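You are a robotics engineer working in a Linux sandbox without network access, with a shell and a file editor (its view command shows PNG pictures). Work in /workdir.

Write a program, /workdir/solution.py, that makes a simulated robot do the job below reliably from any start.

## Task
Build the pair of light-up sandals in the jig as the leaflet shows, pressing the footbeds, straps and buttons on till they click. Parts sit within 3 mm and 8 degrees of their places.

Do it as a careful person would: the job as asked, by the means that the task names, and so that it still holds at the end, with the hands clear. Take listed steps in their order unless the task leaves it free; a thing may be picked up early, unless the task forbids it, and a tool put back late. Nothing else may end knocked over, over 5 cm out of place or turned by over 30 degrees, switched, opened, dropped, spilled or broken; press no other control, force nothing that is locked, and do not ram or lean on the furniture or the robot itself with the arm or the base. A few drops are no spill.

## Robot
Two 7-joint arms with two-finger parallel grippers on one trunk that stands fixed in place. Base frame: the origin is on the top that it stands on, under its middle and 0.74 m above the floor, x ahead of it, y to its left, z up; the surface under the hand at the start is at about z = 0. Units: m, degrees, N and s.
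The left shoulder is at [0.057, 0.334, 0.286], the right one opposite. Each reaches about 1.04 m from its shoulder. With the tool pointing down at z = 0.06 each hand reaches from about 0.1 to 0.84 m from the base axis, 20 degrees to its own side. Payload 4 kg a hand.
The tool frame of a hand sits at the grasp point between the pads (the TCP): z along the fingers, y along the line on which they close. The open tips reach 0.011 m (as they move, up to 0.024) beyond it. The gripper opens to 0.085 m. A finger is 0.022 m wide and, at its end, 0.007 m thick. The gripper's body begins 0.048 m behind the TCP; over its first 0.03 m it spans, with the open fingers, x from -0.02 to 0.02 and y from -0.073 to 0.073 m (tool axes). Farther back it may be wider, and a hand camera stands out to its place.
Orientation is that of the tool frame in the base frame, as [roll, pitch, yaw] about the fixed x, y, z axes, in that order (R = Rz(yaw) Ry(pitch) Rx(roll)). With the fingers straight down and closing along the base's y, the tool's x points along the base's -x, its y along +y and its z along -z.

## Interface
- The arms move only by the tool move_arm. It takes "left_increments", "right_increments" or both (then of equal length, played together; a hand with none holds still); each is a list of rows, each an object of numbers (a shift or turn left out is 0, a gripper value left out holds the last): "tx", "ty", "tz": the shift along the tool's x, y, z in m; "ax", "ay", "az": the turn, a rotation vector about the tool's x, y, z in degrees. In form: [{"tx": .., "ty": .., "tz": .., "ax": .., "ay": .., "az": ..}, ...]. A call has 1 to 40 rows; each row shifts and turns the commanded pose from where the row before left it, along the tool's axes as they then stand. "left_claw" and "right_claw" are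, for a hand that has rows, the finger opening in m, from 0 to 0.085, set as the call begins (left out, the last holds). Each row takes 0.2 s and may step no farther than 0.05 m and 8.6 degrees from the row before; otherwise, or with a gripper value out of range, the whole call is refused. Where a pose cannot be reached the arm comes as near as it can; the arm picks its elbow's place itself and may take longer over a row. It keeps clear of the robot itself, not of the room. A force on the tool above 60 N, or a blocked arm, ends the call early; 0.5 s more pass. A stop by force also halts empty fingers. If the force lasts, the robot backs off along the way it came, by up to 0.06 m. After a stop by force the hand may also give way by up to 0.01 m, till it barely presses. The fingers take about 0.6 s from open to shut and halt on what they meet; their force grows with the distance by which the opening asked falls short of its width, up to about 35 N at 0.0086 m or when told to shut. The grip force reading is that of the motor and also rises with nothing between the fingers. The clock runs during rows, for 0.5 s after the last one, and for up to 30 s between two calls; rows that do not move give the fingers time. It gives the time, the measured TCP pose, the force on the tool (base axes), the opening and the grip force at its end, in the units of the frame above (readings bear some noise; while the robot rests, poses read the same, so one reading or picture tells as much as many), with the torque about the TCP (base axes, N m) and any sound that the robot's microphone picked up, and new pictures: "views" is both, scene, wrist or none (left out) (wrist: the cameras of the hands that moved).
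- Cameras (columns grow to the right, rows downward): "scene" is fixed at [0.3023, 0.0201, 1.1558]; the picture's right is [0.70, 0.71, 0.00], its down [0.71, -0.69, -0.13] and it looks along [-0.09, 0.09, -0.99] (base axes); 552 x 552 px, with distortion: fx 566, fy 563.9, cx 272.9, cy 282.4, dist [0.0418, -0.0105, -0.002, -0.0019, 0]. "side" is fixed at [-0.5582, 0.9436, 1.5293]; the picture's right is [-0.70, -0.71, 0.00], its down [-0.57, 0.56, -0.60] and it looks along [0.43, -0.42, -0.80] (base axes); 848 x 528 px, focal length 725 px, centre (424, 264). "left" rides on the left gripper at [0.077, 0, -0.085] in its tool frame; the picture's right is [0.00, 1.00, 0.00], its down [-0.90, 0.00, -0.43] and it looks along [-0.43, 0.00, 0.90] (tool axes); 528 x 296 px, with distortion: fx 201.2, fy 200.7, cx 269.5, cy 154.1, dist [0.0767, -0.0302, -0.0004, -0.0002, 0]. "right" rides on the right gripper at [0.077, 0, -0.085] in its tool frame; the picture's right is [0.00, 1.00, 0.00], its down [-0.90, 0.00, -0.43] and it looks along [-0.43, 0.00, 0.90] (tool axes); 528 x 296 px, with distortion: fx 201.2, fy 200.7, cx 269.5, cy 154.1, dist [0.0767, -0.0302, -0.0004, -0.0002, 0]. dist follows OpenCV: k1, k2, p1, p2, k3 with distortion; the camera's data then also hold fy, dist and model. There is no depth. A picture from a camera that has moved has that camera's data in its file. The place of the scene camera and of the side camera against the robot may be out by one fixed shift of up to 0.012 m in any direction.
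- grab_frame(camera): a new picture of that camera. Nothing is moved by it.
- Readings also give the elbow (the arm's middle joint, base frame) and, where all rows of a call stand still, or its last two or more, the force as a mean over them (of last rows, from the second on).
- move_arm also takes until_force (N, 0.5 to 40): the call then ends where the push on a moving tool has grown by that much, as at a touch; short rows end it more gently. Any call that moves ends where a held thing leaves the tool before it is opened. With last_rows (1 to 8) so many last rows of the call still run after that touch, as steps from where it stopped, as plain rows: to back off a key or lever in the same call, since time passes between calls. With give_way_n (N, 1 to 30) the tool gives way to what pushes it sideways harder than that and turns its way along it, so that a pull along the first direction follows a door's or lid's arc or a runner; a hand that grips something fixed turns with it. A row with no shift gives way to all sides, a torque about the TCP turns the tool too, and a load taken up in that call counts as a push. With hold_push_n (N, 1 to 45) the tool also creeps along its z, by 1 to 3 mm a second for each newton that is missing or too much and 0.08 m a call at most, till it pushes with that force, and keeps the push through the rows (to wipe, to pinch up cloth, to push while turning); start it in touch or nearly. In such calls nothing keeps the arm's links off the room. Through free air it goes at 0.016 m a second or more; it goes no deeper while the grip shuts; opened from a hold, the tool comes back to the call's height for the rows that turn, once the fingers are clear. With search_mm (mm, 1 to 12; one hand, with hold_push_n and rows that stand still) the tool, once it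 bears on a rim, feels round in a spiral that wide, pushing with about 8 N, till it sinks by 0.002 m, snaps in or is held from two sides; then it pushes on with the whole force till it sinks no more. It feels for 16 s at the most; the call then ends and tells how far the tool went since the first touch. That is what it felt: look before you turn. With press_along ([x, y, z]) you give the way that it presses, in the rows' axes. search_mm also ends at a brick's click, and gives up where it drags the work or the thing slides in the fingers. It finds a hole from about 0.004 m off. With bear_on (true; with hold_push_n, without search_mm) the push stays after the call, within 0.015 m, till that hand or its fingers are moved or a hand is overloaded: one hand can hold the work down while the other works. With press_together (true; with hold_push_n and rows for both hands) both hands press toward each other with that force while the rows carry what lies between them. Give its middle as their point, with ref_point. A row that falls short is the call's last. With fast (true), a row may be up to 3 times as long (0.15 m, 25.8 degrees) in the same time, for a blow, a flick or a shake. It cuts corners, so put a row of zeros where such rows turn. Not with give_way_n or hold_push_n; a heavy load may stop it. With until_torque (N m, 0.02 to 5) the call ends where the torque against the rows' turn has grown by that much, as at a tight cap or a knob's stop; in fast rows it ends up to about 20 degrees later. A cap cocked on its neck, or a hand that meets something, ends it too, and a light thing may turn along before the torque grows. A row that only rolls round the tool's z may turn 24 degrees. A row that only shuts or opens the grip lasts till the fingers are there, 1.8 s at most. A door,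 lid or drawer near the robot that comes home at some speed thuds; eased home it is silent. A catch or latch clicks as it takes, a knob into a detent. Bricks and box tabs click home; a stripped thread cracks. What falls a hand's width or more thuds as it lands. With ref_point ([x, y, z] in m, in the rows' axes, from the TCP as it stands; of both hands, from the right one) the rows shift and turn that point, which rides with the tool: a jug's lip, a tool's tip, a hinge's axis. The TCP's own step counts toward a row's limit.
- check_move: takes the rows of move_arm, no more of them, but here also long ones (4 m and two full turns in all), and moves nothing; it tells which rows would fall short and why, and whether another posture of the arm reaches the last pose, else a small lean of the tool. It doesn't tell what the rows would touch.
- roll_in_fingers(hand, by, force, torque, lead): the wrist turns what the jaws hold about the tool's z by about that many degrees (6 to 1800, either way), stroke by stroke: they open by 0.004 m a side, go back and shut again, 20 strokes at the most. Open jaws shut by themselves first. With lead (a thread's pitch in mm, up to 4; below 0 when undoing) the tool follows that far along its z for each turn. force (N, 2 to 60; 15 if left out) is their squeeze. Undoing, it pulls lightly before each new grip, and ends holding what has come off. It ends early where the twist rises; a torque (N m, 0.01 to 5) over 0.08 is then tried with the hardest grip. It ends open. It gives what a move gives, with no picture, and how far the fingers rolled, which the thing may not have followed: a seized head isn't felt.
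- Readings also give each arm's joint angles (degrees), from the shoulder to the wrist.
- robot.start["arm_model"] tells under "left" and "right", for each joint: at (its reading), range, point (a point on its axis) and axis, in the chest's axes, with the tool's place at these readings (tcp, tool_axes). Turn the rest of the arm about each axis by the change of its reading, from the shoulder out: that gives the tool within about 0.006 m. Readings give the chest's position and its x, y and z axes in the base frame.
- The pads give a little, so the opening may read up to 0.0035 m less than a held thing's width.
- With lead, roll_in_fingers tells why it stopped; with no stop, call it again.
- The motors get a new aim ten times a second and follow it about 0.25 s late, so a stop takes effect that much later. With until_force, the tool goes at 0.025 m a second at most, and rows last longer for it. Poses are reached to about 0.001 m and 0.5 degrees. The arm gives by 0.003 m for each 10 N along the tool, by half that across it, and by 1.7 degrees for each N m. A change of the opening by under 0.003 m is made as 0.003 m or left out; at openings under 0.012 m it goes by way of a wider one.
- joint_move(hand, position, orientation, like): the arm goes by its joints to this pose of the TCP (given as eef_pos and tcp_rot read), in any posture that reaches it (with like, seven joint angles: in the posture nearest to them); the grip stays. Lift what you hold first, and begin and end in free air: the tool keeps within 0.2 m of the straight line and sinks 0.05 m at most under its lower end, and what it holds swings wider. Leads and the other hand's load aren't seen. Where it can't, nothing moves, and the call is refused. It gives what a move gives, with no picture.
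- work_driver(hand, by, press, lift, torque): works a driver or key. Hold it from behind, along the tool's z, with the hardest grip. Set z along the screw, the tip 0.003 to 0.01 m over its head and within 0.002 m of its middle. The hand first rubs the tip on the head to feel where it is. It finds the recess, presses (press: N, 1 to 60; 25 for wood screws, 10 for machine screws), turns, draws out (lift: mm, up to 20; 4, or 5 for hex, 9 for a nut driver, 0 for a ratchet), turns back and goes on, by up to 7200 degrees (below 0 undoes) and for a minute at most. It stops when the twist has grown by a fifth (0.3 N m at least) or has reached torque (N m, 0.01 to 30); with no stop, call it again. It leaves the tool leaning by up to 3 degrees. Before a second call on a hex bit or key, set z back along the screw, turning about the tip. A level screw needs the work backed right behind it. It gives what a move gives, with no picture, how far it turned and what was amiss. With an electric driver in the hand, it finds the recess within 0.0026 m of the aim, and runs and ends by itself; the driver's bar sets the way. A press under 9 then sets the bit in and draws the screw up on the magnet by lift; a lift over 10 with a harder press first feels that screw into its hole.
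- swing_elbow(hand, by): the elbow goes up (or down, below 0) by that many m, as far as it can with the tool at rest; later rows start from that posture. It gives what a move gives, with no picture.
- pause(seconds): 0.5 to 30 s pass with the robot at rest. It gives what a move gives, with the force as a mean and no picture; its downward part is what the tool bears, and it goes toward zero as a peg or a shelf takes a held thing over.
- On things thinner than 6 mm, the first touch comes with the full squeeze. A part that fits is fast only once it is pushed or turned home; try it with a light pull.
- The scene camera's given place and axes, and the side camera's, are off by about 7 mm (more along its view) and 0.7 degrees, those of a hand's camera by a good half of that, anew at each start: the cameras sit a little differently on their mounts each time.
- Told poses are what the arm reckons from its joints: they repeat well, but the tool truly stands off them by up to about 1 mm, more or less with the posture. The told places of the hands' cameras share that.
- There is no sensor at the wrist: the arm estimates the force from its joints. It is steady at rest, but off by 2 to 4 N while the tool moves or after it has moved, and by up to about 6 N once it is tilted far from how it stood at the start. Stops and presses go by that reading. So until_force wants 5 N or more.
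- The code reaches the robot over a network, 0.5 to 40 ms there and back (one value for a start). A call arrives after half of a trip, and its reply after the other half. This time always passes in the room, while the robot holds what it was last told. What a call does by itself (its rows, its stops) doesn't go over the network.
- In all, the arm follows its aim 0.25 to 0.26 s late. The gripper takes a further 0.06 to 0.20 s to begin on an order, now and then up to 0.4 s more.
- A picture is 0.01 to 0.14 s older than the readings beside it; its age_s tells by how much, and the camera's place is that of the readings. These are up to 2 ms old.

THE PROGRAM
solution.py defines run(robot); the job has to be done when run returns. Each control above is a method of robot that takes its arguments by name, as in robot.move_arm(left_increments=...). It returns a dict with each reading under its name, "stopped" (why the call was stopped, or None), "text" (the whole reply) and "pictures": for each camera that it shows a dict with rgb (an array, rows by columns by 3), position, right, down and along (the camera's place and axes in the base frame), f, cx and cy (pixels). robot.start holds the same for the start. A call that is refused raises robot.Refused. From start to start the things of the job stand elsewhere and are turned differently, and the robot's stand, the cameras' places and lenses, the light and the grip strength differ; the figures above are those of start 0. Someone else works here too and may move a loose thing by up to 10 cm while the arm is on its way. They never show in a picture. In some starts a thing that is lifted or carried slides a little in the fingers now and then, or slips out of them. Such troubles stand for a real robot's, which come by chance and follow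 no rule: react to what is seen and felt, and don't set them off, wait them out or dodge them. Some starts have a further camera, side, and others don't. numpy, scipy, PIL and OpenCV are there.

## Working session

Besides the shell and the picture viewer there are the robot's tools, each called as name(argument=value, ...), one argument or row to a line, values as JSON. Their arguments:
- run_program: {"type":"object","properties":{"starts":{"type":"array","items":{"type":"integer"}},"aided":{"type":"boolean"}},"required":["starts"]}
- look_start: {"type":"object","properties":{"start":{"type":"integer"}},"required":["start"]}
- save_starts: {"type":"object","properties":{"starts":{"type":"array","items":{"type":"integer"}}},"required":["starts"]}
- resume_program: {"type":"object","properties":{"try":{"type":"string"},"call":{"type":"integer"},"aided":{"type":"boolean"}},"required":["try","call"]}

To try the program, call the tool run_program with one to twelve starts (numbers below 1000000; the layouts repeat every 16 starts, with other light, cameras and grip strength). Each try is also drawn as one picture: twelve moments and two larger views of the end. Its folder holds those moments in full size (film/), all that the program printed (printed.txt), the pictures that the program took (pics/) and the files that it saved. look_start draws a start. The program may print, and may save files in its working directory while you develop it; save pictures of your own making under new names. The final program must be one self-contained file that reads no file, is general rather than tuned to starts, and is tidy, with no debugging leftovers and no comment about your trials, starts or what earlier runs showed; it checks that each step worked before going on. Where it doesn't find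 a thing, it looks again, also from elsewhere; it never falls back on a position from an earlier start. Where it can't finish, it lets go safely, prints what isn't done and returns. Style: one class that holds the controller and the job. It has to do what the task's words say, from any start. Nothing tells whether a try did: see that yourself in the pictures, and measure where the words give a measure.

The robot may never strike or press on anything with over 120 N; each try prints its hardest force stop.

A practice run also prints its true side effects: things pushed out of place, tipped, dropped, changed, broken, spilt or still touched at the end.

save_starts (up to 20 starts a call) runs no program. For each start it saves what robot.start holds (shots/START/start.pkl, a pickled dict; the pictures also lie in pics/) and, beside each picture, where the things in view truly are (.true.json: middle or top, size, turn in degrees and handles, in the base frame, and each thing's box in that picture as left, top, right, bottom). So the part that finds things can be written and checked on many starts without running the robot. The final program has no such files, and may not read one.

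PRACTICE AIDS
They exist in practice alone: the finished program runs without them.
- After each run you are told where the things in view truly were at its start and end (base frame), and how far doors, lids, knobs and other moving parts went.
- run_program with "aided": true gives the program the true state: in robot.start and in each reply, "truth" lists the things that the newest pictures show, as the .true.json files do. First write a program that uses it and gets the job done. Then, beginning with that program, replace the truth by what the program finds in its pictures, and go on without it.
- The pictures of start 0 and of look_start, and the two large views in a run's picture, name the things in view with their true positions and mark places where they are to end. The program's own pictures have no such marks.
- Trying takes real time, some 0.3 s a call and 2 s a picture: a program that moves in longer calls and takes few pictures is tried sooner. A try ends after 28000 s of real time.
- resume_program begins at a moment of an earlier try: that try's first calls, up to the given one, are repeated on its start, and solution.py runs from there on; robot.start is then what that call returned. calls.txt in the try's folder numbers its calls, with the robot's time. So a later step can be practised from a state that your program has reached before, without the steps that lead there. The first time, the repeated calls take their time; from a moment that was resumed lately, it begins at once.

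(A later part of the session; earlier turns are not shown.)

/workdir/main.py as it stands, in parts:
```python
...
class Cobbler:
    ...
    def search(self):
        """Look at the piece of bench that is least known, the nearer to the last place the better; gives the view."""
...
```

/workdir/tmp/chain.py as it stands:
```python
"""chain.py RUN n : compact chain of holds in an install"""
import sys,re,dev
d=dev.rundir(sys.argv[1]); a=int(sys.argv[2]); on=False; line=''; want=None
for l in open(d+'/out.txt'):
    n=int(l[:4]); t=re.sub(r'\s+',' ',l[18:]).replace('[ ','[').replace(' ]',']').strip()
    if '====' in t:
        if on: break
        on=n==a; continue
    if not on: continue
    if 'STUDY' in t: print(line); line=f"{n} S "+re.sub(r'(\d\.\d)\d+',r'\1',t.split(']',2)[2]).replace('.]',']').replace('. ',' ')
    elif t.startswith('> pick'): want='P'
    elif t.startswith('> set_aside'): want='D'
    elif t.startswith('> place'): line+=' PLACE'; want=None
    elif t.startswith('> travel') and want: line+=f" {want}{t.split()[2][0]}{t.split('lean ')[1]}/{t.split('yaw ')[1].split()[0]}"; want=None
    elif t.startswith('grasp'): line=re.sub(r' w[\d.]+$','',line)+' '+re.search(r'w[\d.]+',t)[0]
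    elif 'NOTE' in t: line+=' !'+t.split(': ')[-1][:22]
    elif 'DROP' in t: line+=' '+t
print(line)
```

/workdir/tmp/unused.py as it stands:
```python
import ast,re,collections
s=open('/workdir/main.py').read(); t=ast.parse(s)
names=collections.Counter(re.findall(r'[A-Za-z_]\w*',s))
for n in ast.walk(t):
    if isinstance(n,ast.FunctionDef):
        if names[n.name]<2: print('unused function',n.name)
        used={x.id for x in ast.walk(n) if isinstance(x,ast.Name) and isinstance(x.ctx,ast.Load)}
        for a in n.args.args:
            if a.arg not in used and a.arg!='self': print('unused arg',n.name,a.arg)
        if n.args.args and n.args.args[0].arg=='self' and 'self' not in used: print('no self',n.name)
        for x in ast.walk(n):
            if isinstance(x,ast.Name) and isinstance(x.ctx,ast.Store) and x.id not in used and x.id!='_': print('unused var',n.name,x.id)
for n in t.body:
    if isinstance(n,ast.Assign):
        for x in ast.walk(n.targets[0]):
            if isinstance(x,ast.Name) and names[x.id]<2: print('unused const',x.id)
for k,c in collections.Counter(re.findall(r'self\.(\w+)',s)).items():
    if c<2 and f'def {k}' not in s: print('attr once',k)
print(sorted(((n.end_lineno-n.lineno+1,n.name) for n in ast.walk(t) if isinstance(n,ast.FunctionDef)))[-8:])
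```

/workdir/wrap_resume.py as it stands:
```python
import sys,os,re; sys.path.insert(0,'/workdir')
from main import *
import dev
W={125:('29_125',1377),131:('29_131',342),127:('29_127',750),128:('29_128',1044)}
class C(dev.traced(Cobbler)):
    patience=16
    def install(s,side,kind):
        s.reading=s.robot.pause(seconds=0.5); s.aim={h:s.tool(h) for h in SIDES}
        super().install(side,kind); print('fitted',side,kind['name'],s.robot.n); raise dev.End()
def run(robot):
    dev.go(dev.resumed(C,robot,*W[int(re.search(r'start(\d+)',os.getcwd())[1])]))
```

resume_program(
  try="029_start131",
  call=342,
  aided=true,
)

```text
start 131: the program ran to its end; ended at 770 s after 28 calls; force stops 0; side effects: none; picture: runs/031_start131/film.png
truly, at the start (base frame, m): left outsole middle [0.22, 0.098, 0.009], turned -91.0 degrees; light module middle [0.343, 0.029, 0.004], turned -167.0 degrees; arch shank middle [0.079, 0.256, 0.004], turned -124.0 degrees; ball cushion middle [0.457, 0.208, 0.004], turned -83.0 degrees; right outsole middle [0.274, -0.233, 0.009], turned -87.0 degrees; light module middle [-0.029, -0.453, 0.004], turned -149.0 degrees; ball cushion middle [0.084, -0.454, 0.004], turned -155.0 degrees; left footbed middle [0.25, -0.356, 0.005], turned -65.0 degrees; toe strap middle [0.152, 0.465, 0.025], turned -31.0 degrees; flower button middle [0.428, 0.327, 0.005], turned -178.0 degrees; instep strap middle [-0.055, 0.159, 0.03], turned 126.0 degrees; round button middle [0.235, 0.3, 0.005], turned -81.0 degrees; heel strap middle [-0.067, 0.339, 0.023], turned -169.0 degrees; right footbed middle [0.26, 0.23, 0.005], turned -102.0 degrees; toe strap middle [0.155, -0.622, 0.025], turned 86.0 degrees; flower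 button middle [0.378, -0.39, 0.005], turned 150.0 degrees
truly, at the end (base frame, m): left outsole middle [0.227, -0.026, 0.019], turned -90.0 degrees; light module middle [0.171, -0.026, 0.019], turned 90.0 degrees; arch shank middle [0.216, -0.026, 0.021], turned -90.0 degrees; ball cushion middle [0.457, 0.208, 0.004], turned -83.0 degrees; right outsole middle [0.226, -0.133, 0.019], turned -90.0 degrees; light module middle [0.17, -0.133, 0.019], turned 90.0 degrees; arch shank middle [0.215, -0.541, 0.004], turned -110.0 degrees; ball cushion middle [0.084, -0.454, 0.004], turned -155.0 degrees; left footbed middle [0.25, -0.356, 0.005], turned -65.0 degrees; toe strap middle [0.152, 0.465, 0.025], turned -31.0 degrees; flower button middle [0.428, 0.327, 0.005], turned -178.0 degrees; instep strap middle [-0.055, 0.159, 0.03], turned 126.0 degrees; round button middle [0.235, 0.3, 0.005], turned -81.0 degrees; heel strap middle [-0.067, 0.339, 0.023], turned -169.0 degrees; right footbed middle [0.26, 0.23, 0.005], turned -102.0 degrees; toe strap middle [0.155, -0.622, 0.025], turned 86.0 degrees
down z 48.2 w 44.4 g 0.1 [([0.215, -0.027, 0.021], 54, -90.0)]
shut z 50.4 w 25.7 g 0.3 [([0.216, -0.027, 0.02], 54, -90.0)]
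up z 60.0 w 25.7 g 0.3 [([0.216, -0.027, 0.021], 54, -90.0)]
down z 47.8 w 44.4 g 0.0 [([0.216, -0.027, 0.021], 54, -90.0)]
shut z 50.4 w 26.0 g 0.7 [([0.216, -0.027, 0.02], 54, -90.0)]
up z 57.7 w 25.7 g 0.1 [([0.216, -0.027, 0.021], 54, -90.0)]
down z 47.3 w 44.4 g 0.1 [([0.216, -0.027, 0.021], 54, -90.0)]
shut z 51.2 w 28.1 g 11.2 [([0.217, -0.026, 0.023], 55, -84.0)]
up z 58.4 w 26.0 g 0.0 [([0.216, -0.027, 0.021], 55, -89.0)]
down z 49.2 w 18.0 g 0.1 [([0.216, -0.027, 0.021], 55, -89.0)]
shut z 50.6 w 0.0 g 26.6 [([0.216, -0.027, 0.021], 52, -90.0)]
up z 61.4 w 0.0 g 26.7 [([0.216, -0.026, 0.021], 54, -90.0)]
gave up
refusals 0 real 63
```

```bash
cd /workdir && cp wrap_resume.py solution.py
```

```text
(no output)
```

resume_program(
  try="029_start127",
  call=750,
  aided=true,
)

```text
start 127: the program ran to its end; ended at 1626 s after 94 calls; force stops 0; side effects: none; picture: runs/032_start127/film.png
truly, at the start (base frame, m): left outsole middle [0.311, 0.357, 0.009], turned -99.0 degrees; light module middle [0.253, 0.565, 0.004], turned -75.0 degrees; arch shank middle [0.215, 0.623, 0.004], turned -106.0 degrees; ball cushion middle [0.451, 0.452, 0.004], turned 156.0 degrees; right outsole middle [0.161, 0.006, 0.009], turned -112.0 degrees; light module middle [0.206, -0.242, 0.004], turned -169.0 degrees; arch shank middle [0.117, -0.194, 0.004], turned -79.0 degrees; ball cushion middle [0.417, -0.007, 0.004], turned -145.0 degrees; left footbed middle [0.25, -0.119, 0.005], turned -97.0 degrees; toe strap middle [0.161, 0.699, 0.025], turned -41.0 degrees; flower button middle [0.17, 0.456, 0.005], turned -78.0 degrees; instep strap middle [0.417, 0.601, 0.03], turned 50.0 degrees; round button middle [0.317, 0.696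, 0.005], turned -129.0 degrees; heel strap middle [0.074, 0.521, 0.023], turned -171.0 degrees; right footbed middle [0.302, 0.486, 0.005], turned -106.0 degrees; toe strap middle [0.028, -0.211, 0.025], turned 84.0 degrees
truly, at the end (base frame, m): left outsole middle [0.277, 0.223, 0.019], turned -90.0 degrees; light module middle [0.221, 0.223, 0.019], turned 89.0 degrees; arch shank middle [0.266, 0.223, 0.019], turned 89.0 degrees; ball cushion middle [0.318, 0.223, 0.019], turned 124.0 degrees; right outsole middle [0.276, 0.116, 0.019], turned -90.0 degrees; light module middle [0.221, 0.117, 0.019], turned -91.0 degrees; arch shank middle [0.266, 0.116, 0.019], turned 90.0 degrees; ball cushion middle [0.318, 0.116, 0.019], turned -144.0 degrees; left footbed middle [0.277, 0.223, 0.029], turned -90.0 degrees; toe strap middle [0.316, 0.223, 0.044], turned -90.0 degrees; flower button middle [0.17, 0.456, 0.005], turned -78.0 degrees; instep strap middle [0.274, 0.223, 0.049], turned 90.0 degrees; round button middle [0.317, 0.696, 0.005], turned -129.0 degrees; heel strap middle [0.074, 0.521, 0.023], turned -171.0 degrees; right footbed middle [0.277, 0.116, 0.03], turned -90.0 degrees; toe strap middle [0.315, 0.116, 0.044], turned -90.0 degrees
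fitted right instep strap 844
gave up
refusals 1 real 324
```

resume_program(
  try="029_start125",
  call=1377,
  aided=true,
)

```text
start 125: the program ran to its end; ended at 3176 s after 94 calls; force stops 1, the hardest at 60 N; side effects: none; picture: runs/033_start125/film.png
truly, at the start (base frame, m): left outsole middle [0.297, 0.143, 0.009], turned -105.0 degrees; light module middle [0.197, 0.41, 0.004], turned 103.0 degrees; arch shank middle [0.34, 0.45, 0.004], turned -67.0 degrees; ball cushion middle [0.433, 0.26, 0.004], turned 11.0 degrees; right outsole middle [0.23, -0.216, 0.009], turned -91.0 degrees; light module middle [0.1, -0.248, 0.004], turned 171.0 degrees; arch shank middle [0.142, -0.444, 0.004], turned -48.0 degrees; ball cushion middle [0.409, -0.21, 0.004], turned -11.0 degrees; left footbed middle [0.262, -0.339, 0.005], turned -98.0 degrees; toe strap middle [0.075, 0.119, 0.025], turned 30.0 degrees; flower button middle [0.451, 0.108, 0.005], turned -105.0 degrees; instep strap middle [0.252, 0.52, 0.03], turned -77.0 degrees; round button middle [0.028, 0.229, 0.005], turned -51.0 degrees; heel strap middle [0.51, 0.295, 0.023], turned -83.0 degrees; right footbed middle [0.289, 0.308, 0.005], turned -63.0 degrees; toe strap middle [0.462, -0.333, 0.025], turned -26.0 degrees
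truly, at the end (base frame, m): left outsole middle [0.277, 0.023, 0.019], turned -90.0 degrees; light module middle [0.221, 0.024, 0.019], turned 90.0 degrees; arch shank middle [0.266, 0.024, 0.019], turned -90.0 degrees; ball cushion middle [0.318, 0.023, 0.019], turned -18.0 degrees; right outsole middle [0.276, -0.083, 0.019], turned -90.0 degrees; light module middle [0.22, -0.083, 0.019], turned 90.0 degrees; ball cushion middle [0.318, -0.083, 0.019], turned -12.0 degrees; left footbed middle [0.277, 0.023, 0.029], turned -90.0 degrees; toe strap middle [0.316, 0.023, 0.044], turned 90.0 degrees; flower button middle [0.451, 0.108, 0.005], turned -105.0 degrees; instep strap middle [0.274, 0.023, 0.049], turned -90.0 degrees; round button middle [0.028, 0.229, 0.005], turned -51.0 degrees; heel strap middle [0.211, -0.084, 0.042], turned -89.0 degrees; right footbed middle [0.276, -0.083, 0.029], turned -90.0 degrees; toe strap middle [0.315, -0.083, 0.044], turned 90.0 degrees; flower button middle [0.433, -0.534, 0.005], turned -144.0 degrees
[2967 s] #1379 heel strap for the right sandal: no hand can get at it
fitted right heel strap 1471
gave up
refusals 0 real 172
```

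```bash
cd /workdir; ls runs | tail -3
```

```text
031_start131
032_start127
033_start125
```

```bash
cd /workdir && ./py tmp/chain.py 32_127 750; ./py tmp/chain.py 33_125 1377; grep -E "STUDY|NOTE|> pick|travel|grasp|drag|push" runs/033_start125/out.txt | cut -c1-150 | head -60; grep -E "push" runs/032_start127/out.txt | cut -c1-150
```

```text
1379 2967.3 r   1    > pick [478.3  132.73] 64 worth 2.00
1379 2967.3 r   2    NOTE heel strap for the right sandal: no hand can get at it
1380 2968.9 r   3      > travel right [453.63 120.58 195.43] yaw 0 lean 0
1382 2975.2 r   6      > travel right [274.86   1.56 195.43] yaw -60 lean 0
1384 2979.9 r   9    > travel right [108.22  20.09 130.75] yaw -120 lean 0
1386 2994.8 r  16    > travel right [ 97.05  53.05 120.92] yaw -90 lean 15
1389 2998.2 r  18    > travel right [126.98   0.74 129.06] yaw 0 lean 25
1392 3009.9 r  24    > travel right [108.22 -18.61 130.75] yaw 120 lean 0
1395 3015.4 r  40    STUDY [1386, 1389, 1392, 1395] [97.  1. 12.] 0.66 [94.  8. 18.] up [-0.  1. -0.] yaw 86
1395 3015.4 r  40    > pick [69.76  9.47] 86 worth 2.00
1395 3015.4 r  40      > travel right [120.19   6.4  151.71] yaw -4 lean 14
1401 3044.1 r  52      grasp r z42.4 err [ 0.1  -0.27  0.69] F [-1.2, 0.6, 4.1] w47.6 g 5.3 {'stops so far': '1, the hardest at 60 N'}
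1402 3045.4 r  53      grasp r z42.4 err [ 0.1  -0.27  0.69] F [-1.2, 0.6, 4.2] w47.6 g 4.7 {'stops so far': '1, the hardest at 60 N'}
1404 3048.9 r  58      > travel right [347.19 150.32 158.4 ] yaw -0 lean 56
1412 3068.3 r  72      > travel right [333.95  89.36 195.43] yaw 30 lean 0
1415 3075.7 r  76    > travel right [337.85 146.98 129.06] yaw -120 lean 25
1417 3083.1 r  80    > travel right [326.66 218.21 120.92] yaw -60 lean 15
1420 3088.0 r  83    > travel right [382.75 172.9  129.06] yaw 0 lean 25
1423 3093.9 r  86    > travel right [337.85 198.83 129.06] yaw 120 lean 25
1426 3100.2 r 109    STUDY [1417, 1420, 1423, 1426] [353. 173.  12.] 0.76 [357. 150.  24.] up [-0.  0.  1.] yaw 90
1426 3100.2 r 109    > pick [357.05 150.08] 90 worth 1.00
1426 3100.2 r 109      > travel right [347.05 150.17 157.46] yaw 180 lean 0
1434 3134.9 r 124      grasp r z47.9 err [-0.2   0.19  0.44] F [-0.2, 0.3, 5.3] w47.3 g 6.3 {'stops so far': '1, the hardest at 60 N'}
1435 3136.2 r 125      grasp r z47.9 err [-0.2   0.19  0.44] F [-0.4, 0.4, 5.4] w47.3 g 6.5 {'stops so far': '1, the hardest at 60 N'}
1438 3139.5 r 128      > travel right [221.15 -83.51 157.8 ] yaw 0 lean 0
1460 3165.8 r 160      push r z66.9 err [-0.45 -0.37  0.03] F [1.2, 0.1, 3.9] w56.0 g 33.1 {'stops so far': '1, the hardest at 60 N'}
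1461 3166.6 r 160      push r z65.3 err [-0.35  0.23  0.43] F [0.3, 0.9, 3.6] w56.0 g 33.1 {'stops so far': '1, the hardest at 60 N'}
1462 3167.3 r 161      push r z63.2 err [-0.35  0.03  0.33] F [-0.3, 1.4, 3.7] w56.0 g 32.7 {'stops so far': '1, the hardest at 60 N'}
1463 3168.0 r 162      push r z61.0 err [-0.45  0.23  0.13] F [-0.3, 1.4, 3.5] w56.0 g 33.4 {'stops so far': '1, the hardest at 60 N'}
1464 3168.8 r 163      push r z59.4 err [-0.35  0.03  0.53] F [-0.6, 1.9, 4.7] w56.0 g 32.8 {'stops so far': '1, the hardest at 60 N'}
1465 3169.5 r 165      push r z59.1 err [-0.35  0.13  2.23] F [-0.6, 1.2, 9.0] w56.0 g 33.2 {'stops so far': '1, the hardest at 60 N'}
1466 3170.2 r 166      push r z59.0 err [-0.25  0.23  4.13] F [-1.1, 0.6, 14.8] w56.0 g 33.3 {'stops so far': '1, the hardest at 60 N'}
1467 3171.0 r 167      push r z58.7 err [-0.05  0.53  5.83] F [-1.6, -0.2, 20.2] w56.0 g 33.4 {'stops so far': '1, the hardest at 60 N'}
1468 3171.7 r 169      push r z57.6 err [0.15 0.53 6.73] F [-1.2, -0.1, 21.0] w56.0 g 32.7 {'heard': 'snap', 'stops so far': '1, the hardest at 60 N'}
1469 3172.7 r 170      push r z57.8 err [0.05 0.43 0.7 ] F [-0.7, 1.2, 7.7] w56.0 g 32.9 {'stops so far': '1, the hardest at 60 N'}
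 836 1617.5 r 301      push l z88.0 err [-0.01  0.33  0.27] F [-1.4, 1.0, 1.7] w22.4 g 38.0 
 837 1618.2 r 304      push l z86.4 err [0.29 0.13 0.67] F [-1.4, 2.1, 2.6] w22.4 g 37.1 
 838 1619.0 r 306      push l z86.2 err [-0.01  0.13  2.47] F [-1.0, 3.3, 5.8] w22.4 g 38.1 
 839 1619.7 r 309      push l z86.1 err [0.19 0.23 4.37] F [-3.3, 2.7, 11.6] w22.4 g 37.7 
 840 1620.5 r 312      push l z86.0 err [0.39 0.13 6.27] F [-4.0, 3.1, 16.7] w22.4 g 37.3 
 841 1621.2 r 315      push l z85.1 err [-0.11  0.73  7.37] F [-3.2, 6.1, 19.8] w22.4 g 37.6 {'heard': 'snap'}
 842 1622.2 r 319      push l z85.2 err [-0.01  0.73  0.6 ] F [-3.3, 2.4, 4.7] w22.4 g 37.5 
```

```bash
cd /workdir && sed -n '/^1434/,/^1461/p' runs/033_start125/out.txt | sed "s/{'stops so.*//" | cut -c1-150; grep -E "STUDY|NOTE|> pick|travel|grasp|put_down" runs/032_start127/out.txt | cut -c1-150 | head -60
```

```text
1434 3134.9 r 124      grasp r z47.9 err [-0.2   0.19  0.44] F [-0.2, 0.3, 5.3] w47.3 g 6.3 
1435 3136.2 r 125      grasp r z47.9 err [-0.2   0.19  0.44] F [-0.4, 0.4, 5.4] w47.3 g 6.5 
1436 3137.3 r 126      pick r z56.8 err [-0.4   0.39 -0.66] F [-1.6, 0.0, 2.7] w46.8 g 5.1 
1437 3139.5 r 127      rise r z142.2 err [-0.5  -0.11 -0.17] F [0.3, 1.0, 2.1] w46.8 g 5.3 
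1438 3139.5 r 128      fit see_load q0.63 d [-0.01 -0.93  0.1 ] [ 0.41 -0.03  0.03] at [358.33 149.74  94.32] 89.6
1438 3139.5 r 128    > place 
1438 3139.5 r 128      > travel right [221.15 -83.51 157.8 ] yaw 0 lean 0
1440 3149.1 r 136      fit see_load q0.71 d [-0.03  0.33  0.1 ] [ 0.04 -0.03 -0.05] at [210.26 -83.48 110.2 ] -89.7
1440 3149.1 r 137      fit see_seat q0.99 d [-0.24  1.5  -0.02] [0.   0.   0.31] at [277.47 -83.07  10.39] -89.5
1441 3150.7 r 138      align r z105.7 err [-0.16  0.32 -0.27] F [-0.8, 1.8, 4.5] w46.8 g 5.5 
1442 3152.8 r 140      align r z83.9 err [-0.06  0.32 -0.07] F [0.2, 0.3, 3.3] w46.8 g 5.9 
1443 3152.8 r 140      fit see_load q0.45 d [0.01 0.31 0.04] [ 0.35 -0.01 -0.33] at [211.39 -83.15  36.26] -90.0
1443 3152.8 r 141      fit see_seat q0.98 d [ 0.05 -0.49 -0.01] [ 0.    0.   -0.01] at [276.98 -83.12  10.38] -89.5
1443 3152.8 r 141      > enter home z 65.9
1444 3153.9 r 142        enter r z81.1 err [-0.15  0.3   1.84] F [0.3, 0.2, 8.0] w47.3 g 6.4 
1445 3154.8 r 143        sink r z79.9 err [0.11 0.21 2.38] F [0.5, -0.3, 6.7] w46.8 g 5.9 
1446 3155.5 r 144        enter r z81.4 err [ 0.11 -0.09 -0.12] F [0.0, 0.4, 2.6] w46.8 g 5.4 
1447 3156.2 r 145        enter r z79.5 err [-0.55 -0.41  0.25] F [-0.3, -0.1, 5.4] w47.3 g 5.5 
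1448 3157.0 r 146        sink r z78.7 err [-0.37 -0.04  1.19] F [-0.8, -0.9, 8.4] w46.8 g 5.1 
1449 3157.7 r 148        sink r z77.2 err [-0.35 -0.43  1.43] F [-0.4, -1.5, 8.6] w46.8 g 4.9 
1450 3158.4 r 149        sink r z75.1 err [-0.63 -0.42  1.06] F [-1.9, -1.8, 8.3] w46.8 g 5.1 
1451 3159.2 r 151        sink r z74.6 err [-0.78 -0.49  2.29] F [-1.8, -1.9, 9.0] w46.8 g 5.5 
1452 3159.9 r 152        enter r z76.1 err [-0.68 -0.09 -0.21] F [-0.6, -1.0, 2.8] w46.8 g 4.9 
1453 3160.7 r 153        enter r z79.5 err [-0.35  0.22  0.23] F [0.9, 1.2, 1.7] w47.3 g 5.5 
1454 3161.4 r 154        sink r z77.5 err [-0.84 -0.35 -0.03] F [0.5, 0.3, 2.7] w47.3 g 5.5 
1455 3162.1 r 155        sink r z75.9 err [-0.05  0.65  0.1 ] F [0.9, 0.8, 3.9] w47.3 g 5.9 
1456 3162.9 r 156        sink r z75.5 err [0.17 1.14 1.43] F [0.0, 2.7, 6.7] w47.3 g 6.2 
1457 3163.6 r 158        sink r z73.7 err [-0.35 -0.05  1.36] F [-0.3, 0.4, 5.6] w47.9 g 6.1 
1458 3164.3 r 158        sink r z70.7 err [-0.44  0.32  0.1 ] F [-0.6, -1.0, 3.3] w55.7 g 30.0 
1459 3165.1 r 159        sink r z69.1 err [-0.45 -0.27  0.23] F [0.4, -1.2, 3.2] w56.0 g 33.1 
1460 3165.8 r 160      push r z66.9 err [-0.45 -0.37  0.03] F [1.2, 0.1, 3.9] w56.0 g 33.1 
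1461 3166.6 r 160      push r z65.3 err [-0.35  0.23  0.43] F [0.3, 0.9, 3.6] w56.0 g 33.1 
 752 1423.1 r   3      > travel left [276.53 138.73 195.49] yaw 120 lean 0
 754 1428.0 r   9    > travel left [438.27   6.11 132.9 ] yaw 180 lean 25
 756 1441.8 r  23    > travel left [481.95  24.34 135.58] yaw -120 lean 0
 758 1444.7 r  27    > travel left [488.  -22.6 132.9] yaw -60 lean 25
 761 1449.7 r  35    > travel left [488.    34.83 132.9 ] yaw 60 lean 25
 764 1456.2 r  50    STUDY [756, 758, 761, 764] [471.   6.  12.] 0.58 [463.  14.  25.] up [-0.55 -0.   -0.84] yaw 48
 764 1456.2 r  50    > pick [473.74  26.45] 48 worth 2.00
 764 1456.2 r  50      > travel left [438.73  63.24 177.44] yaw 162 lean 49
 769 1477.9 r  71      grasp l z67.1 err [ 0.04  0.14 -0.34] F [0.1, -0.8, 0.5] w2.9 g 32.3 
 770 1479.2 r  73      grasp l z67.1 err [ 0.04  0.14 -0.34] F [0.3, -0.9, 0.6] w2.9 g 32.3 
 772 1482.7 r  82      > travel left [288.27 -66.07 132.39] yaw -135 lean 56
 777 1502.4 r 126      put_down l z46.4 err [-0.17 -0.03 -0.99] F [-1.0, -2.1, 1.9] w2.9 g 32.6 
 778 1505.1 r 132      put_down l z23.4 err [0. 0. 0.] F [-0.2, -1.6, 2.1] w2.9 g 32.3 {'stopped': "stopped in row 11 (left hand): the force on the to
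 779 1506.5 r 134      put_down l z23.5 err [-0.4  0.1  0.1] F [-0.7, -2.0, 1.1] w5.1 g 0.2 
 782 1512.1 r 140      > travel left [276.93 -38.25 195.49] yaw -120 lean 0
 784 1517.4 r 146    > travel left [ 227.24 -104.13  132.9 ] yaw -120 lean 25
 786 1520.0 r 149    > travel left [217.66 -30.11 125.92] yaw -60 lean 15
 789 1524.6 r 154    > travel left [276.97 -75.41 132.9 ] yaw 0 lean 25
 792 1528.8 r 160    > travel left [243.82 -42.26 132.9 ] yaw 90 lean 25
 794 1532.4 r 171    STUDY [786, 789, 792, 794] [244. -75.  12.] 0.76 [246. -70.  12.] up [-0.    1.    0.06] yaw -43
 794 1532.4 r 171    > pick [266.7  -48.62] -43 worth 2.00
 794 1532.4 r 172      > travel left [232.57 -84.71 133.75] yaw -133 lean 26
 800 1558.0 r 196      grasp l z24.3 err [-0.35 -0.2   0.55] F [-0.5, 0.9, 2.3] w48.0 g 5.6 
 801 1559.4 r 198      grasp l z24.3 err [-0.35 -0.2   0.55] F [-0.3, 0.9, 2.2] w48.0 g 5.2 
 803 1562.9 r 207      > travel left [255.44 -60.5  136.18] yaw -135 lean 56
 807 1574.0 r 229      put_down l z50.9 err [-0.24 -0.1  -0.28] F [-1.1, -1.2, 1.7] w48.0 g 5.3 
 808 1576.8 r 234      put_down l z26.2 err [0. 0. 0.] F [-1.8, -1.4, 0.9] w48.0 g 6.1 {'stopped': "stopped in row 11 (left hand): the force on the to
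 809 1578.4 r 235      put_down l z26.2 err [-0.1  0.   0. ] F [-1.9, -1.6, 0.9] w57.6 g 0.0 
 811 1582.0 r 239    > pick [247.93 -68.01] -45 worth 1.00
 811 1582.0 r 239      > travel left [247.93 -68.01 175.84] yaw 135 lean 0
 820 1597.2 r 257      grasp l z66.2 err [-0.32  0.52  0.36] F [-1.5, -1.5, 0.7] w16.0 g 16.4 
 821 1598.5 r 259      grasp l z66.2 err [-0.22  0.42  0.36] F [-1.2, -1.8, 0.3] w16.0 g 16.5 
 824 1602.0 r 266      > travel left [272.71 117.21 176.18] yaw -90 lean 0
```

```bash
cd /workdir && cat > tmp/spring.py <<'E'
import re,glob,numpy as np,collections
W={'heel strap':54,'toe strap':21.5,'instep strap':21.5}
G=collections.defaultdict(list)
for d in sorted(glob.glob('/workdir/runs/02[0-9]_*')+glob.glob('/workdir/runs/03*')):
    try: L=open(d+'/out.txt').read().splitlines()
    except: continue
    name='heel strap' if '033' in d else None; seq=None
    for l in L:
        if '====' in l: name=l.split('==== ')[1].split(' ',1)[1]
        if name not in W: continue
        if '> place' in l: seq=[]; home=None
        if seq is None: continue
        if '> enter' in l: home=float(l.split('home z ')[1])
        m=re.search(r'(\w+) [lr] z([\d.]+) err .* w([\d.]+) g ([\d.]+)',l)
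        if m and m[1] in('align','enter','sink'): seq.append((m[1],float(m[2]),float(m[3]),float(m[4])))
        if m and m[1]=='push' and home:
            k=[i for i,s in enumerate(seq) if s[2]>W[name]]
            G[name].append((k[0] if k else -1,round(seq[k[0]][1]-home) if k else None,sum(s[0]=='enter' for s in seq),d[14:],int(l[:4]))); seq=None
for n,v in G.items():
    print(n,collections.Counter((a[0],a[2]) for a in v))
    print([a for a in v if a[0] not in(0,1) or a[2]>1][:20])
E
python3 tmp/spring.py
```

```text
toe strap Counter({(1, 1): 52, (0, 1): 19, (0, 5): 1, (1, 11): 1, (15, 3): 1, (1, 5): 1})
[(0, 13, 5, '020_start44', 489), (1, 19, 11, '022_start49', 607), (15, 4, 3, '025_start47', 1930), (1, 18, 5, '025_start65', 1210)]
instep strap Counter({(1, 1): 40, (0, 1): 28, (1, 5): 2, (0, 3): 1, (0, 5): 1, (7, 1): 1, (-1, 1): 1})
[(0, 13, 3, '020_start35', 590), (0, 13, 5, '020_start55', 653), (7, 5, 1, '025_start53', 1090), (1, 19, 5, '027_start101', 542), (1, 18, 5, '027_start107', 1081), (-1, None, 1, '029_start124', 789)]
heel strap Counter({(1, 1): 33, (1, 5): 19, (0, 1): 16, (0, 5): 2, (3, 1): 1, (1, 15): 1, (1, 3): 1, (16, 5): 1})
[(0, 13, 5, '020_start36', 635), (0, 13, 5, '020_start44', 699), (3, 11, 1, '025_start51', 1702), (1, 20, 5, '025_start53', 1328), (1, 19, 5, '025_start56', 959), (1, 20, 5, '025_start58', 1383), (1, 19, 15, '025_start58', 1532), (1, 20, 5, '025_start65', 1600), (1, 20, 5, '027_start101', 664), (1, 19, 5, '027_start103', 671), (1, 20, 5, '027_start103', 738), (1, 20, 5, '027_start107', 1211), (1, 20, 5, '027_start96', 692), (1, 20, 3, '027_start99', 707), (1, 19, 5, '029_start124', 946), (1, 20, 5, '029_start125', 1314), (1, 20, 5, '029_start126', 861), (1, 20, 5, '029_start127', 1267), (1, 21, 5, '029_start128', 1216), (1,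 20, 5, '029_start128', 1296)]
```

```bash
cd /workdir && cat > tmp/spring2.py <<'E'
import re,glob,numpy as np,collections
G=collections.defaultdict(list)
for d in sorted(glob.glob('/workdir/runs/02[5-9]_*')):
    try: L=open(d+'/out.txt').read().splitlines()
    except: continue
    name=None; seq=None
    for l in L:
        if '====' in l: name=l.split('==== ')[1].split(' ',1)[1].replace('left ','').replace('right ','')
        if '> place' in l: seq=0; fits=[]
        if seq is None: continue
        if '> travel' in l: yaw=round(float(l.split('yaw ')[1].split()[0])/90)%4*90; hand=l.split('travel ')[1][0]
        if 'fit see_load' in l: fits.append(np.array(l.split(' d [')[1].split(']')[0].split(),float)[1])
        m=re.search(r'(\w+) [lr] z([\d.]+) err .* w([\d.]+) g ([\d.]+)',l)
        if m and m[1]=='enter': seq+=1
        if m and m[1] in('push','let_go') and seq:
            G[name,yaw].append((seq+1)//2); seq=None
for n,v in sorted(G.items()): print(n,sorted(collections.Counter(v).items()))
E
python3 tmp/spring2.py
```

```text
('arch shank', 0) [(1, 40)]
('arch shank', 180) [(1, 12)]
('ball cushion', 0) [(1, 22), (2, 2)]
('ball cushion', 90) [(1, 11)]
('ball cushion', 180) [(1, 7)]
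('ball cushion', 270) [(1, 12)]
('flower button', 0) [(1, 33)]
('flower button', 180) [(1, 15)]
('footbed', 0) [(1, 55), (4, 4), (5, 1)]
('footbed', 180) [(1, 10)]
('heel strap', 0) [(1, 25), (2, 1), (3, 5)]
('heel strap', 180) [(1, 9), (3, 14), (8, 1)]
('instep strap', 90) [(1, 31), (3, 1)]
('instep strap', 270) [(1, 22), (3, 1)]
('light module', 0) [(1, 42)]
('light module', 180) [(1, 15)]
('outsole', 0) [(1, 38)]
('outsole', 180) [(1, 22)]
('round button', 0) [(1, 32), (19, 1)]
('round button', 90) [(1, 9), (19, 1)]
('round button', 180) [(1, 6), (19, 1)]
('round button', 270) [(1, 3)]
('toe strap', 0) [(19, 6)]
('toe strap', 90) [(1, 28), (2, 1), (3, 1), (19, 3)]
('toe strap', 180) [(19, 3)]
('toe strap', 270) [(1, 23), (19, 1)]
```

```bash
cd /workdir && awk 'length>120' src/*.py; python3 tmp/unused.py; cat wrap_drop.py; cp wrap_drop.py solution.py
```

```text
unused function run
unused function __init__
[(27, 'approach'), (27, 'set_aside'), (28, '__init__'), (35, 'fetching_holds'), (35, 'match'), (36, 'outline'), (40, 'route'), (54, 'part_kinds')]
import sys; sys.path.insert(0,'/workdir')
from main import *
import dev,harness
def run(robot):
    dev.go(harness.dropper(dev.traced(Cobbler))(dev.Recorder(robot)))
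```

run_program(
  starts=[140,141,142,143,145,147,150,153],
  aided=true,
)

```text
start 140: the program ran to its end; ended at 3111 s after 1618 calls; force stops 0; side effects: none; picture: runs/034_start140/film.png
truly, at the start (base frame, m): left outsole middle [0.302, 0.261, 0.009], turned -93.0 degrees; light module middle [0.545, 0.43, 0.004], turned 11.0 degrees; arch shank middle [0.125, 0.422, 0.004], turned -79.0 degrees; ball cushion middle [0.368, 0.535, 0.004], turned 65.0 degrees; right outsole middle [0.346, -0.089, 0.009], turned -108.0 degrees; light module middle [0.369, -0.487, 0.004], turned 166.0 degrees; arch shank middle [0.268, -0.392, 0.004], turned -52.0 degrees; ball cushion middle [0.442, -0.3, 0.004], turned 6.0 degrees; left footbed middle [0.339, -0.223, 0.005], turned -96.0 degrees; toe strap middle [0.043, 0.434, 0.025], turned -147.0 degrees; flower button middle [0.456, 0.326, 0.005], turned -84.0 degrees; instep strap middle [0.171, 0.357, 0.03], turned -106.0 degrees; round button middle [0.507, 0.335, 0.005], turned -93.0 degrees; heel strap middle [0.232, 0.585, 0.023], turned -148.0 degrees; right footbed middle [0.308, 0.39, 0.005], turned -54.0 degrees; toe strap middle [0.325, -0.327, 0.025], turned 76.0 degrees
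truly, at the end (base frame, m): left outsole middle [0.277, 0.123, 0.019], turned -90.0 degrees; light module middle [0.221, 0.123, 0.019], turned 90.0 degrees; arch shank middle [0.266, 0.123, 0.019], turned -91.0 degrees; ball cushion middle [0.318, 0.123, 0.019], turned 5.0 degrees; right outsole middle [0.277, 0.017, 0.019], turned -90.0 degrees; arch shank middle [0.266, 0.016, 0.019], turned -89.0 degrees; ball cushion middle [0.318, 0.018, 0.019], turned 67.0 degrees; left footbed middle [0.277, 0.123, 0.029], turned -90.0 degrees; toe strap middle [0.316, 0.123, 0.044], turned 90.0 degrees; flower button middle [0.316, 0.123, 0.069], turned -91.0 degrees; instep strap middle [0.274, 0.123, 0.049], turned -89.0 degrees; round button middle [0.274, 0.123, 0.08], turned -8.0 degrees; heel strap middle [0.211, 0.123, 0.042], turned -89.0 degrees; right footbed middle [0.277, 0.017, 0.029], turned -89.0 degrees; toe strap middle [0.316, 0.017, 0.044], turned 90.0 degrees; flower button middle [0.316, 0.017, 0.069], turned -151.0 degrees
drops 16 failed 0 of 20
refusals 1 real 2631

start 141: the program ran to its end; ended at 3002 s after 1507 calls; force stops 0; side effects: none; picture: runs/034_start141/film.png
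truly, at the start (base frame, m): left outsole middle [0.297, 0.143, 0.009], turned -105.0 degrees; light module middle [0.197, 0.41, 0.004], turned 103.0 degrees; arch shank middle [0.34, 0.45, 0.004], turned -67.0 degrees; ball cushion middle [0.433, 0.26, 0.004], turned 11.0 degrees; right outsole middle [0.23, -0.216, 0.009], turned -91.0 degrees; light module middle [0.1, -0.248, 0.004], turned 171.0 degrees; arch shank middle [0.142, -0.444, 0.004], turned -48.0 degrees; ball cushion middle [0.409, -0.21, 0.004], turned -11.0 degrees; left footbed middle [0.262, -0.339, 0.005], turned -98.0 degrees; toe strap middle [0.075, 0.119, 0.025], turned 30.0 degrees; flower button middle [0.451, 0.108, 0.005], turned -105.0 degrees; instep strap middle [0.252, 0.52, 0.03], turned -77.0 degrees; round button middle [0.028, 0.229, 0.005], turned -51.0 degrees; heel strap middle [0.51, 0.295, 0.023], turned -83.0 degrees; right footbed middle [0.289, 0.308, 0.005], turned -63.0 degrees; toe strap middle [0.462, -0.333, 0.025], turned -26.0 degrees
truly, at the end (base frame, m): left outsole middle [0.276, 0.023, 0.019], turned -91.0 degrees; light module middle [0.221, 0.024, 0.019], turned 89.0 degrees; arch shank middle [0.266, 0.023, 0.019], turned -90.0 degrees; ball cushion middle [0.318, 0.023, 0.019], turned -1.0 degrees; right outsole middle [0.277, -0.083, 0.019], turned -90.0 degrees; light module middle [0.221, -0.083, 0.019], turned 90.0 degrees; left footbed middle [0.277, 0.023, 0.03], turned -91.0 degrees; toe strap middle [0.315, 0.023, 0.044], turned -91.0 degrees; flower button middle [0.315, 0.023, 0.069], turned -90.0 degrees; instep strap middle [0.273, 0.023, 0.049], turned -91.0 degrees; round button middle [0.273, 0.023, 0.08], turned -87.0 degrees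; heel strap middle [0.211, 0.024, 0.042], turned -91.0 degrees; right footbed middle [0.277, -0.083, 0.029], turned -90.0 degrees; toe strap middle [0.316, -0.083, 0.044], turned -90.0 degrees; flower button middle [0.316, -0.083, 0.069], turned 89.0 degrees; instep strap middle [0.274, -0.083, 0.049], turned -89.0 degrees
ok 1074 r heel None 106s #1082 it isn't where it was; #1101 it has slid in the fingers 2
drops 11 failed 0 of 20
refusals 0 real 2588

start 142: the program ran to its end; ended at 3965 s after 1787 calls; force stops 0; side effects: none; picture: runs/034_start142/film.png
truly, at the start (base frame, m): left outsole middle [0.244, 0.216, 0.009], turned -92.0 degrees; light module middle [0.266, 0.525, 0.004], turned 144.0 degrees; arch shank middle [0.279, 0.475, 0.004], turned -107.0 degrees; ball cushion middle [0.159, 0.343, 0.004], turned 155.0 degrees; right outsole middle [0.266, -0.173, 0.009], turned -89.0 degrees; light module middle [0.13, -0.441, 0.004], turned -34.0 degrees; arch shank middle [0.221, -0.435, 0.004], turned -57.0 degrees; ball cushion middle [0.437, -0.259, 0.004], turned 26.0 degrees; left footbed middle [0.231, -0.309, 0.005], turned -68.0 degrees; toe strap middle [0.097, 0.406, 0.025], turned 169.0 degrees; flower button middle [0.395, 0.252, 0.005], turned -163.0 degrees; instep strap middle [0.088, 0.168, 0.03], turned 145.0 degrees; round button middle [0.43, 0.306, 0.005], turned -59.0 degrees; heel strap middle [0.498, 0.557, 0.023], turned -173.0 degrees; right footbed middle [0.283, 0.324, 0.005], turned -76.0 degrees; toe strap middle [0.233, -0.511, 0.025], turned 66.0 degrees
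truly, at the end (base frame, m): left outsole middle [0.277, 0.074, 0.019], turned -90.0 degrees; arch shank middle [0.266, 0.074, 0.019], turned 89.0 degrees; ball cushion middle [0.318, 0.074, 0.019], turned 21.0 degrees; right outsole middle [0.276, -0.033, 0.019], turned -90.0 degrees; arch shank middle [0.294, 0.017, 0.019], turned 133.0 degrees; ball cushion middle [0.316, -0.034, 0.019], turned 45.0 degrees; left footbed middle [0.277, 0.074, 0.029], turned -90.0 degrees; toe strap middle [0.316, 0.074, 0.044], turned 89.0 degrees; flower button middle [0.316, 0.074, 0.069], turned -151.0 degrees; instep strap middle [0.274, 0.074, 0.049], turned -90.0 degrees; round button middle [0.274, 0.074, 0.08], turned -88.0 degrees; heel strap middle [0.211, 0.074, 0.042], turned -90.0 degrees; right footbed middle [0.276, -0.033, 0.029], turned -89.0 degrees; toe strap middle [0.315, -0.033, 0.044], turned 90.0 degrees; flower button middle [0.315, -0.033, 0.069], turned -151.0 degrees; instep strap middle [0.273, -0.033, 0.049], turned -90.0 degrees
ok 104 r outsole over 570s #222 it slipped out of the finger; #251 it slipped out of the finger 3
ok 315 l light over 275s #358 it slipped out of the finger; #385 it slipped out of the finger 3
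FAIL 518 r arch over 685s #589 it slipped out of the finger; #630 no hand can get at it; #634 it isn't where it was 8
ok 1269 r instep lift 337s #1309 it slipped out of the finger; #1333 it slipped out of the finger 3
drops 14 failed 1 of 20
refusals 0 real 3273

start 143: the program ran to its end; ended at 3123 s after 1553 calls; force stops 0; side effects: none; picture: runs/034_start143/film.png
truly, at the start (base frame, m): left outsole middle [0.311, 0.357, 0.009], turned -99.0 degrees; light module middle [0.253, 0.565, 0.004], turned -75.0 degrees; arch shank middle [0.215, 0.623, 0.004], turned -106.0 degrees; ball cushion middle [0.451, 0.452, 0.004], turned 156.0 degrees; right outsole middle [0.161, 0.006, 0.009], turned -112.0 degrees; light module middle [0.206, -0.242, 0.004], turned -169.0 degrees; arch shank middle [0.117, -0.194, 0.004], turned -79.0 degrees; ball cushion middle [0.417, -0.007, 0.004], turned -145.0 degrees; left footbed middle [0.25, -0.119, 0.005], turned -97.0 degrees; toe strap middle [0.161, 0.699, 0.025], turned -41.0 degrees; flower button middle [0.17, 0.456, 0.005], turned -78.0 degrees; instep strap middle [0.417, 0.601, 0.03], turned 50.0 degrees; round button middle [0.317, 0.696, 0.005], turned -129.0 degrees; heel strap middle [0.074, 0.521, 0.023], turned -171.0 degrees; right footbed middle [0.302, 0.486, 0.005], turned -106.0 degrees; toe strap middle [0.028, -0.211, 0.025], turned 84.0 degrees
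truly, at the end (base frame, m): left outsole middle [0.276, 0.223, 0.019], turned -90.0 degrees; light module middle [0.22, 0.224, 0.019], turned 91.0 degrees; arch shank middle [0.265, 0.223, 0.019], turned 91.0 degrees; ball cushion middle [0.318, 0.224, 0.019], turned 125.0 degrees; right outsole middle [0.276, 0.117, 0.019], turned -90.0 degrees; light module middle [0.22, 0.117, 0.019], turned -91.0 degrees; arch shank middle [0.265, 0.117, 0.019], turned -90.0 degrees; left footbed middle [0.276, 0.223, 0.029], turned -90.0 degrees; toe strap middle [0.315, 0.224, 0.044], turned -90.0 degrees; flower button middle [0.315, 0.224, 0.069], turned 149.0 degrees; instep strap middle [0.273, 0.223, 0.049], turned 90.0 degrees; round button middle [0.273, 0.223, 0.08], turned 142.0 degrees; heel strap middle [0.211, 0.223, 0.042], turned -89.0 degrees; right footbed middle [0.276, 0.117, 0.029], turned -90.0 degrees; toe strap middle [0.315, 0.117, 0.044], turned -90.0 degrees; flower button middle [0.315, 0.117, 0.069], turned 90.0 degrees
ok 189 l light way 546s #254 it slipped out of the finger; #314 it slipped out of the finger 3
drops 13 failed 0 of 20
refusals 0 real 2743

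start 145: the program ran to its end; ended at 2642 s after 1371 calls; force stops 0; side effects: none; picture: runs/034_start145/film.png
truly, at the start (base frame, m): left outsole middle [0.272, 0.24, 0.009], turned -92.0 degrees; light module middle [0.092, 0.41, 0.004], turned -144.0 degrees; arch shank middle [0.248, 0.574, 0.004], turned -110.0 degrees; ball cushion middle [0.009, 0.466, 0.004], turned -24.0 degrees; right outsole middle [0.316, -0.083, 0.009], turned -91.0 degrees; light module middle [0.266, -0.425, 0.004], turned -28.0 degrees; arch shank middle [0.168, -0.404, 0.004], turned -49.0 degrees; ball cushion middle [0.493, -0.369, 0.004], turned 133.0 degrees; left footbed middle [0.216, -0.212, 0.005], turned -123.0 degrees; toe strap middle [0.116, 0.585, 0.025], turned 108.0 degrees; flower button middle [0.195, 0.435, 0.005], turned -122.0 degrees; instep strap middle [0.417, 0.279, 0.03], turned 43.0 degrees; round button middle [0.212, 0.508, 0.005], turned -42.0 degrees; heel strap middle [0.333, 0.498, 0.023], turned -97.0 degrees; right footbed middle [0.345, 0.384, 0.005], turned -89.0 degrees; toe strap middle [0.187, -0.495, 0.025], turned -164.0 degrees
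truly, at the end (base frame, m): left outsole middle [0.275, 0.123, 0.019], turned -90.0 degrees; light module middle [0.22, 0.123, 0.019], turned -89.0 degrees; arch shank middle [0.264, 0.123, 0.019], turned 90.0 degrees; ball cushion middle [0.316, 0.123, 0.019], turned -94.0 degrees; right outsole middle [0.276, 0.017, 0.019], turned -89.0 degrees; light module middle [0.22, 0.016, 0.019], turned 91.0 degrees; arch shank middle [0.265, 0.017, 0.019], turned -88.0 degrees; ball cushion middle [0.316, 0.018, 0.019], turned -58.0 degrees; left footbed middle [0.275, 0.123, 0.029], turned -91.0 degrees; toe strap middle [0.314, 0.123, 0.044], turned -90.0 degrees; flower button middle [0.314, 0.123, 0.069], turned -29.0 degrees; instep strap middle [0.272, 0.123, 0.049], turned 89.0 degrees; round button middle [0.272, 0.123, 0.08], turned -103.0 degrees; heel strap middle [0.21, 0.123, 0.042], turned -90.0 degrees; right footbed middle [0.276, 0.017, 0.029], turned -89.0 degrees; toe strap middle [0.315, 0.017, 0.044], turned 90.0 degrees
ok 458 r arch None 109s #459 no hand can get at it; #469 it isn't where it was 2
drops 11 failed 0 of 20
refusals 0 real 2341

start 147: the program ran to its end; ended at 2915 s after 1424 calls; force stops 0; side effects: none; picture: runs/034_start147/film.png
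truly, at the start (base frame, m): left outsole middle [0.22, 0.098, 0.009], turned -91.0 degrees; light module middle [0.343, 0.029, 0.004], turned -167.0 degrees; arch shank middle [0.079, 0.256, 0.004], turned -124.0 degrees; ball cushion middle [0.457, 0.208, 0.004], turned -83.0 degrees; right outsole middle [0.274, -0.233, 0.009], turned -87.0 degrees; light module middle [-0.029, -0.453, 0.004], turned -149.0 degrees; arch shank middle [0.215, -0.541, 0.004], turned -110.0 degrees; ball cushion middle [0.084, -0.454, 0.004], turned -155.0 degrees; left footbed middle [0.25, -0.356, 0.005], turned -65.0 degrees; toe strap middle [0.152, 0.465, 0.025], turned -31.0 degrees; flower button middle [0.428, 0.327, 0.005], turned -178.0 degrees; instep strap middle [-0.055, 0.159, 0.03], turned 126.0 degrees; round button middle [0.235, 0.3, 0.005], turned -81.0 degrees; heel strap middle [-0.067, 0.339, 0.023], turned -169.0 degrees; right footbed middle [0.26, 0.23, 0.005], turned -102.0 degrees; toe strap middle [0.155, -0.622, 0.025], turned 86.0 degrees
truly, at the end (base frame, m): left outsole middle [0.227, -0.027, 0.019], turned -90.0 degrees; light module middle [0.172, -0.027, 0.019], turned -90.0 degrees; arch shank middle [0.216, -0.027, 0.019], turned -90.0 degrees; ball cushion middle [0.268, -0.027, 0.019], turned -86.0 degrees; right outsole middle [0.226, -0.133, 0.019], turned -90.0 degrees; light module middle [0.169, -0.133, 0.019], turned 91.0 degrees; arch shank middle [0.215, -0.134, 0.019], turned 90.0 degrees; ball cushion middle [0.266, -0.133, 0.019], turned 53.0 degrees; left footbed middle [0.227, -0.027, 0.029], turned -90.0 degrees; toe strap middle [0.266, -0.027, 0.044], turned -91.0 degrees; flower button middle [0.266, -0.027, 0.069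], turned 90.0 degrees; instep strap middle [0.224, -0.027, 0.049], turned 90.0 degrees; round button middle [0.224, -0.027, 0.08], turned -109.0 degrees; heel strap middle [0.161, -0.027, 0.042], turned -90.0 degrees; right footbed middle [0.226, -0.133, 0.029], turned -89.0 degrees; toe strap middle [0.265, -0.133, 0.044], turned 91.0 degrees
FAIL 1275 r flower over 413s #1312 no hand can get at it; #1330 no hand can get at it; #1348 no hand can get at it 8
drops 13 failed 1 of 20
refusals 4 real 2484

start 150: the program ran to its end; ended at 2652 s after 1366 calls; force stops 0; side effects: none; picture: runs/034_start150/film.png
truly, at the start (base frame, m): left outsole middle [0.169, 0.041, 0.009], turned -79.0 degrees; light module middle [0.365, 0.261, 0.004], turned -112.0 degrees; arch shank middle [0.274, 0.322, 0.004], turned -88.0 degrees; ball cushion middle [0.306, 0.241, 0.004], turned -173.0 degrees; right outsole middle [0.212, -0.318, 0.009], turned -86.0 degrees; light module middle [0.283, -0.663, 0.004], turned 122.0 degrees; arch shank middle [0.126, -0.544, 0.004], turned -53.0 degrees; ball cushion middle [-0.014, -0.459, 0.004], turned 115.0 degrees; left footbed middle [0.237, -0.436, 0.005], turned -86.0 degrees; toe strap middle [0.35, 0.051, 0.025], turned 133.0 degrees; flower button middle [0.123, 0.141, 0.005], turned -104.0 degrees; instep strap middle [0.395, 0.149, 0.03], turned -62.0 degrees; round button middle [0.055, 0.17, 0.005], turned -141.0 degrees; heel strap middle [0.204, 0.257, 0.023], turned 6.0 degrees; right footbed middle [0.24, 0.153, 0.005], turned -87.0 degrees; toe strap middle [0.101, -0.424, 0.025], turned -24.0 degrees
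truly, at the end (base frame, m): left outsole middle [0.277, -0.077, 0.019], turned -90.0 degrees; light module middle [0.221, -0.076, 0.019], turned -91.0 degrees; arch shank middle [0.266, -0.076, 0.019], turned -91.0 degrees; ball cushion middle [0.318, -0.076, 0.019], turned 174.0 degrees; right outsole middle [0.277, -0.184, 0.019], turned -90.0 degrees; light module middle [0.221, -0.184, 0.019], turned -89.0 degrees; arch shank middle [0.266, -0.183, 0.019], turned 89.0 degrees; left footbed middle [0.277, -0.077, 0.029], turned -91.0 degrees; toe strap middle [0.316, -0.077, 0.044], turned 89.0 degrees; flower button middle [0.316, -0.077, 0.069], turned -91.0 degrees; instep strap middle [0.274, -0.077, 0.049], turned -90.0 degrees; round button middle [0.274, -0.077, 0.08], turned 153.0 degrees; heel strap middle [0.211, -0.076, 0.042], turned -89.0 degrees; right footbed middle [0.277, -0.184, 0.029], turned -89.0 degrees; toe strap middle [0.316, -0.183, 0.044], turned -90.0 degrees; flower button middle [0.316, -0.183, 0.069], turned -89.0 degrees
drops 13 failed 0 of 20
refusals 1 real 2329

start 153: the program ran to its end; ended at 3842 s after 1858 calls; force stops 0; side effects: none; picture: runs/034_start153/film.png
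truly, at the start (base frame, m): left outsole middle [0.209, -0.016, 0.009], turned -100.0 degrees; light module middle [0.04, -0.102, 0.004], turned 63.0 degrees; arch shank middle [0.239, 0.262, 0.004], turned -64.0 degrees; ball cushion middle [0.372, 0.367, 0.004], turned 139.0 degrees; right outsole middle [0.271, -0.362, 0.009], turned -106.0 degrees; light module middle [0.183, -0.689, 0.004], turned 68.0 degrees; arch shank middle [0.119, -0.621, 0.004], turned -48.0 degrees; left footbed middle [0.22, -0.497, 0.005], turned -77.0 degrees; toe strap middle [0.429, 0.091, 0.025], turned 85.0 degrees; flower button middle [0.024, 0.104, 0.005], turned -36.0 degrees; instep strap middle [0.011, 0.241, 0.03], turned 75.0 degrees; round button middle [0.381, -0.01, 0.005], turned 64.0 degrees; heel strap middle [0.189, 0.353, 0.023], turned -1.0 degrees; right footbed middle [0.209, 0.119, 0.005], turned -71.0 degrees; toe strap middle [0.382, -0.621, 0.025], turned 17.0 degrees; flower button middle [0.425, -0.128, 0.005], turned -126.0 degrees
truly, at the end (base frame, m): left outsole middle [0.226, -0.127, 0.019], turned -91.0 degrees; ball cushion middle [0.267, -0.127, 0.019], turned 75.0 degrees; right outsole middle [0.227, -0.233, 0.019], turned -90.0 degrees; light module middle [0.171, -0.234, 0.019], turned -90.0 degrees; arch shank middle [0.216, -0.233, 0.019], turned 91.0 degrees; left footbed middle [0.226, -0.127, 0.029], turned -91.0 degrees; toe strap middle [0.265, -0.127, 0.044], turned 89.0 degrees; flower button middle [0.265, -0.127, 0.069], turned -91.0 degrees; instep strap middle [0.223, -0.127, 0.049], turned -91.0 degrees; round button middle [0.223, -0.127, 0.08], turned 63.0 degrees; heel strap middle [0.16, -0.126, 0.042], turned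 -91.0 degrees; right footbed middle [0.227, -0.233, 0.03], turned -89.0 degrees; toe strap middle [0.266, -0.233, 0.044], turned 90.0 degrees; flower button middle [0.266, -0.233, 0.069], turned 30.0 degrees; instep strap middle [0.224, -0.233, 0.049], turned 89.0 degrees; round button middle [0.224, -0.233, 0.08], turned 78.0 degrees
ok 650 l footbed way 305s #686 the fingers didn't get hold ; #705 the fingers didn't get hold  3
drops 14 failed 0 of 20
refusals 3 real 3177
```

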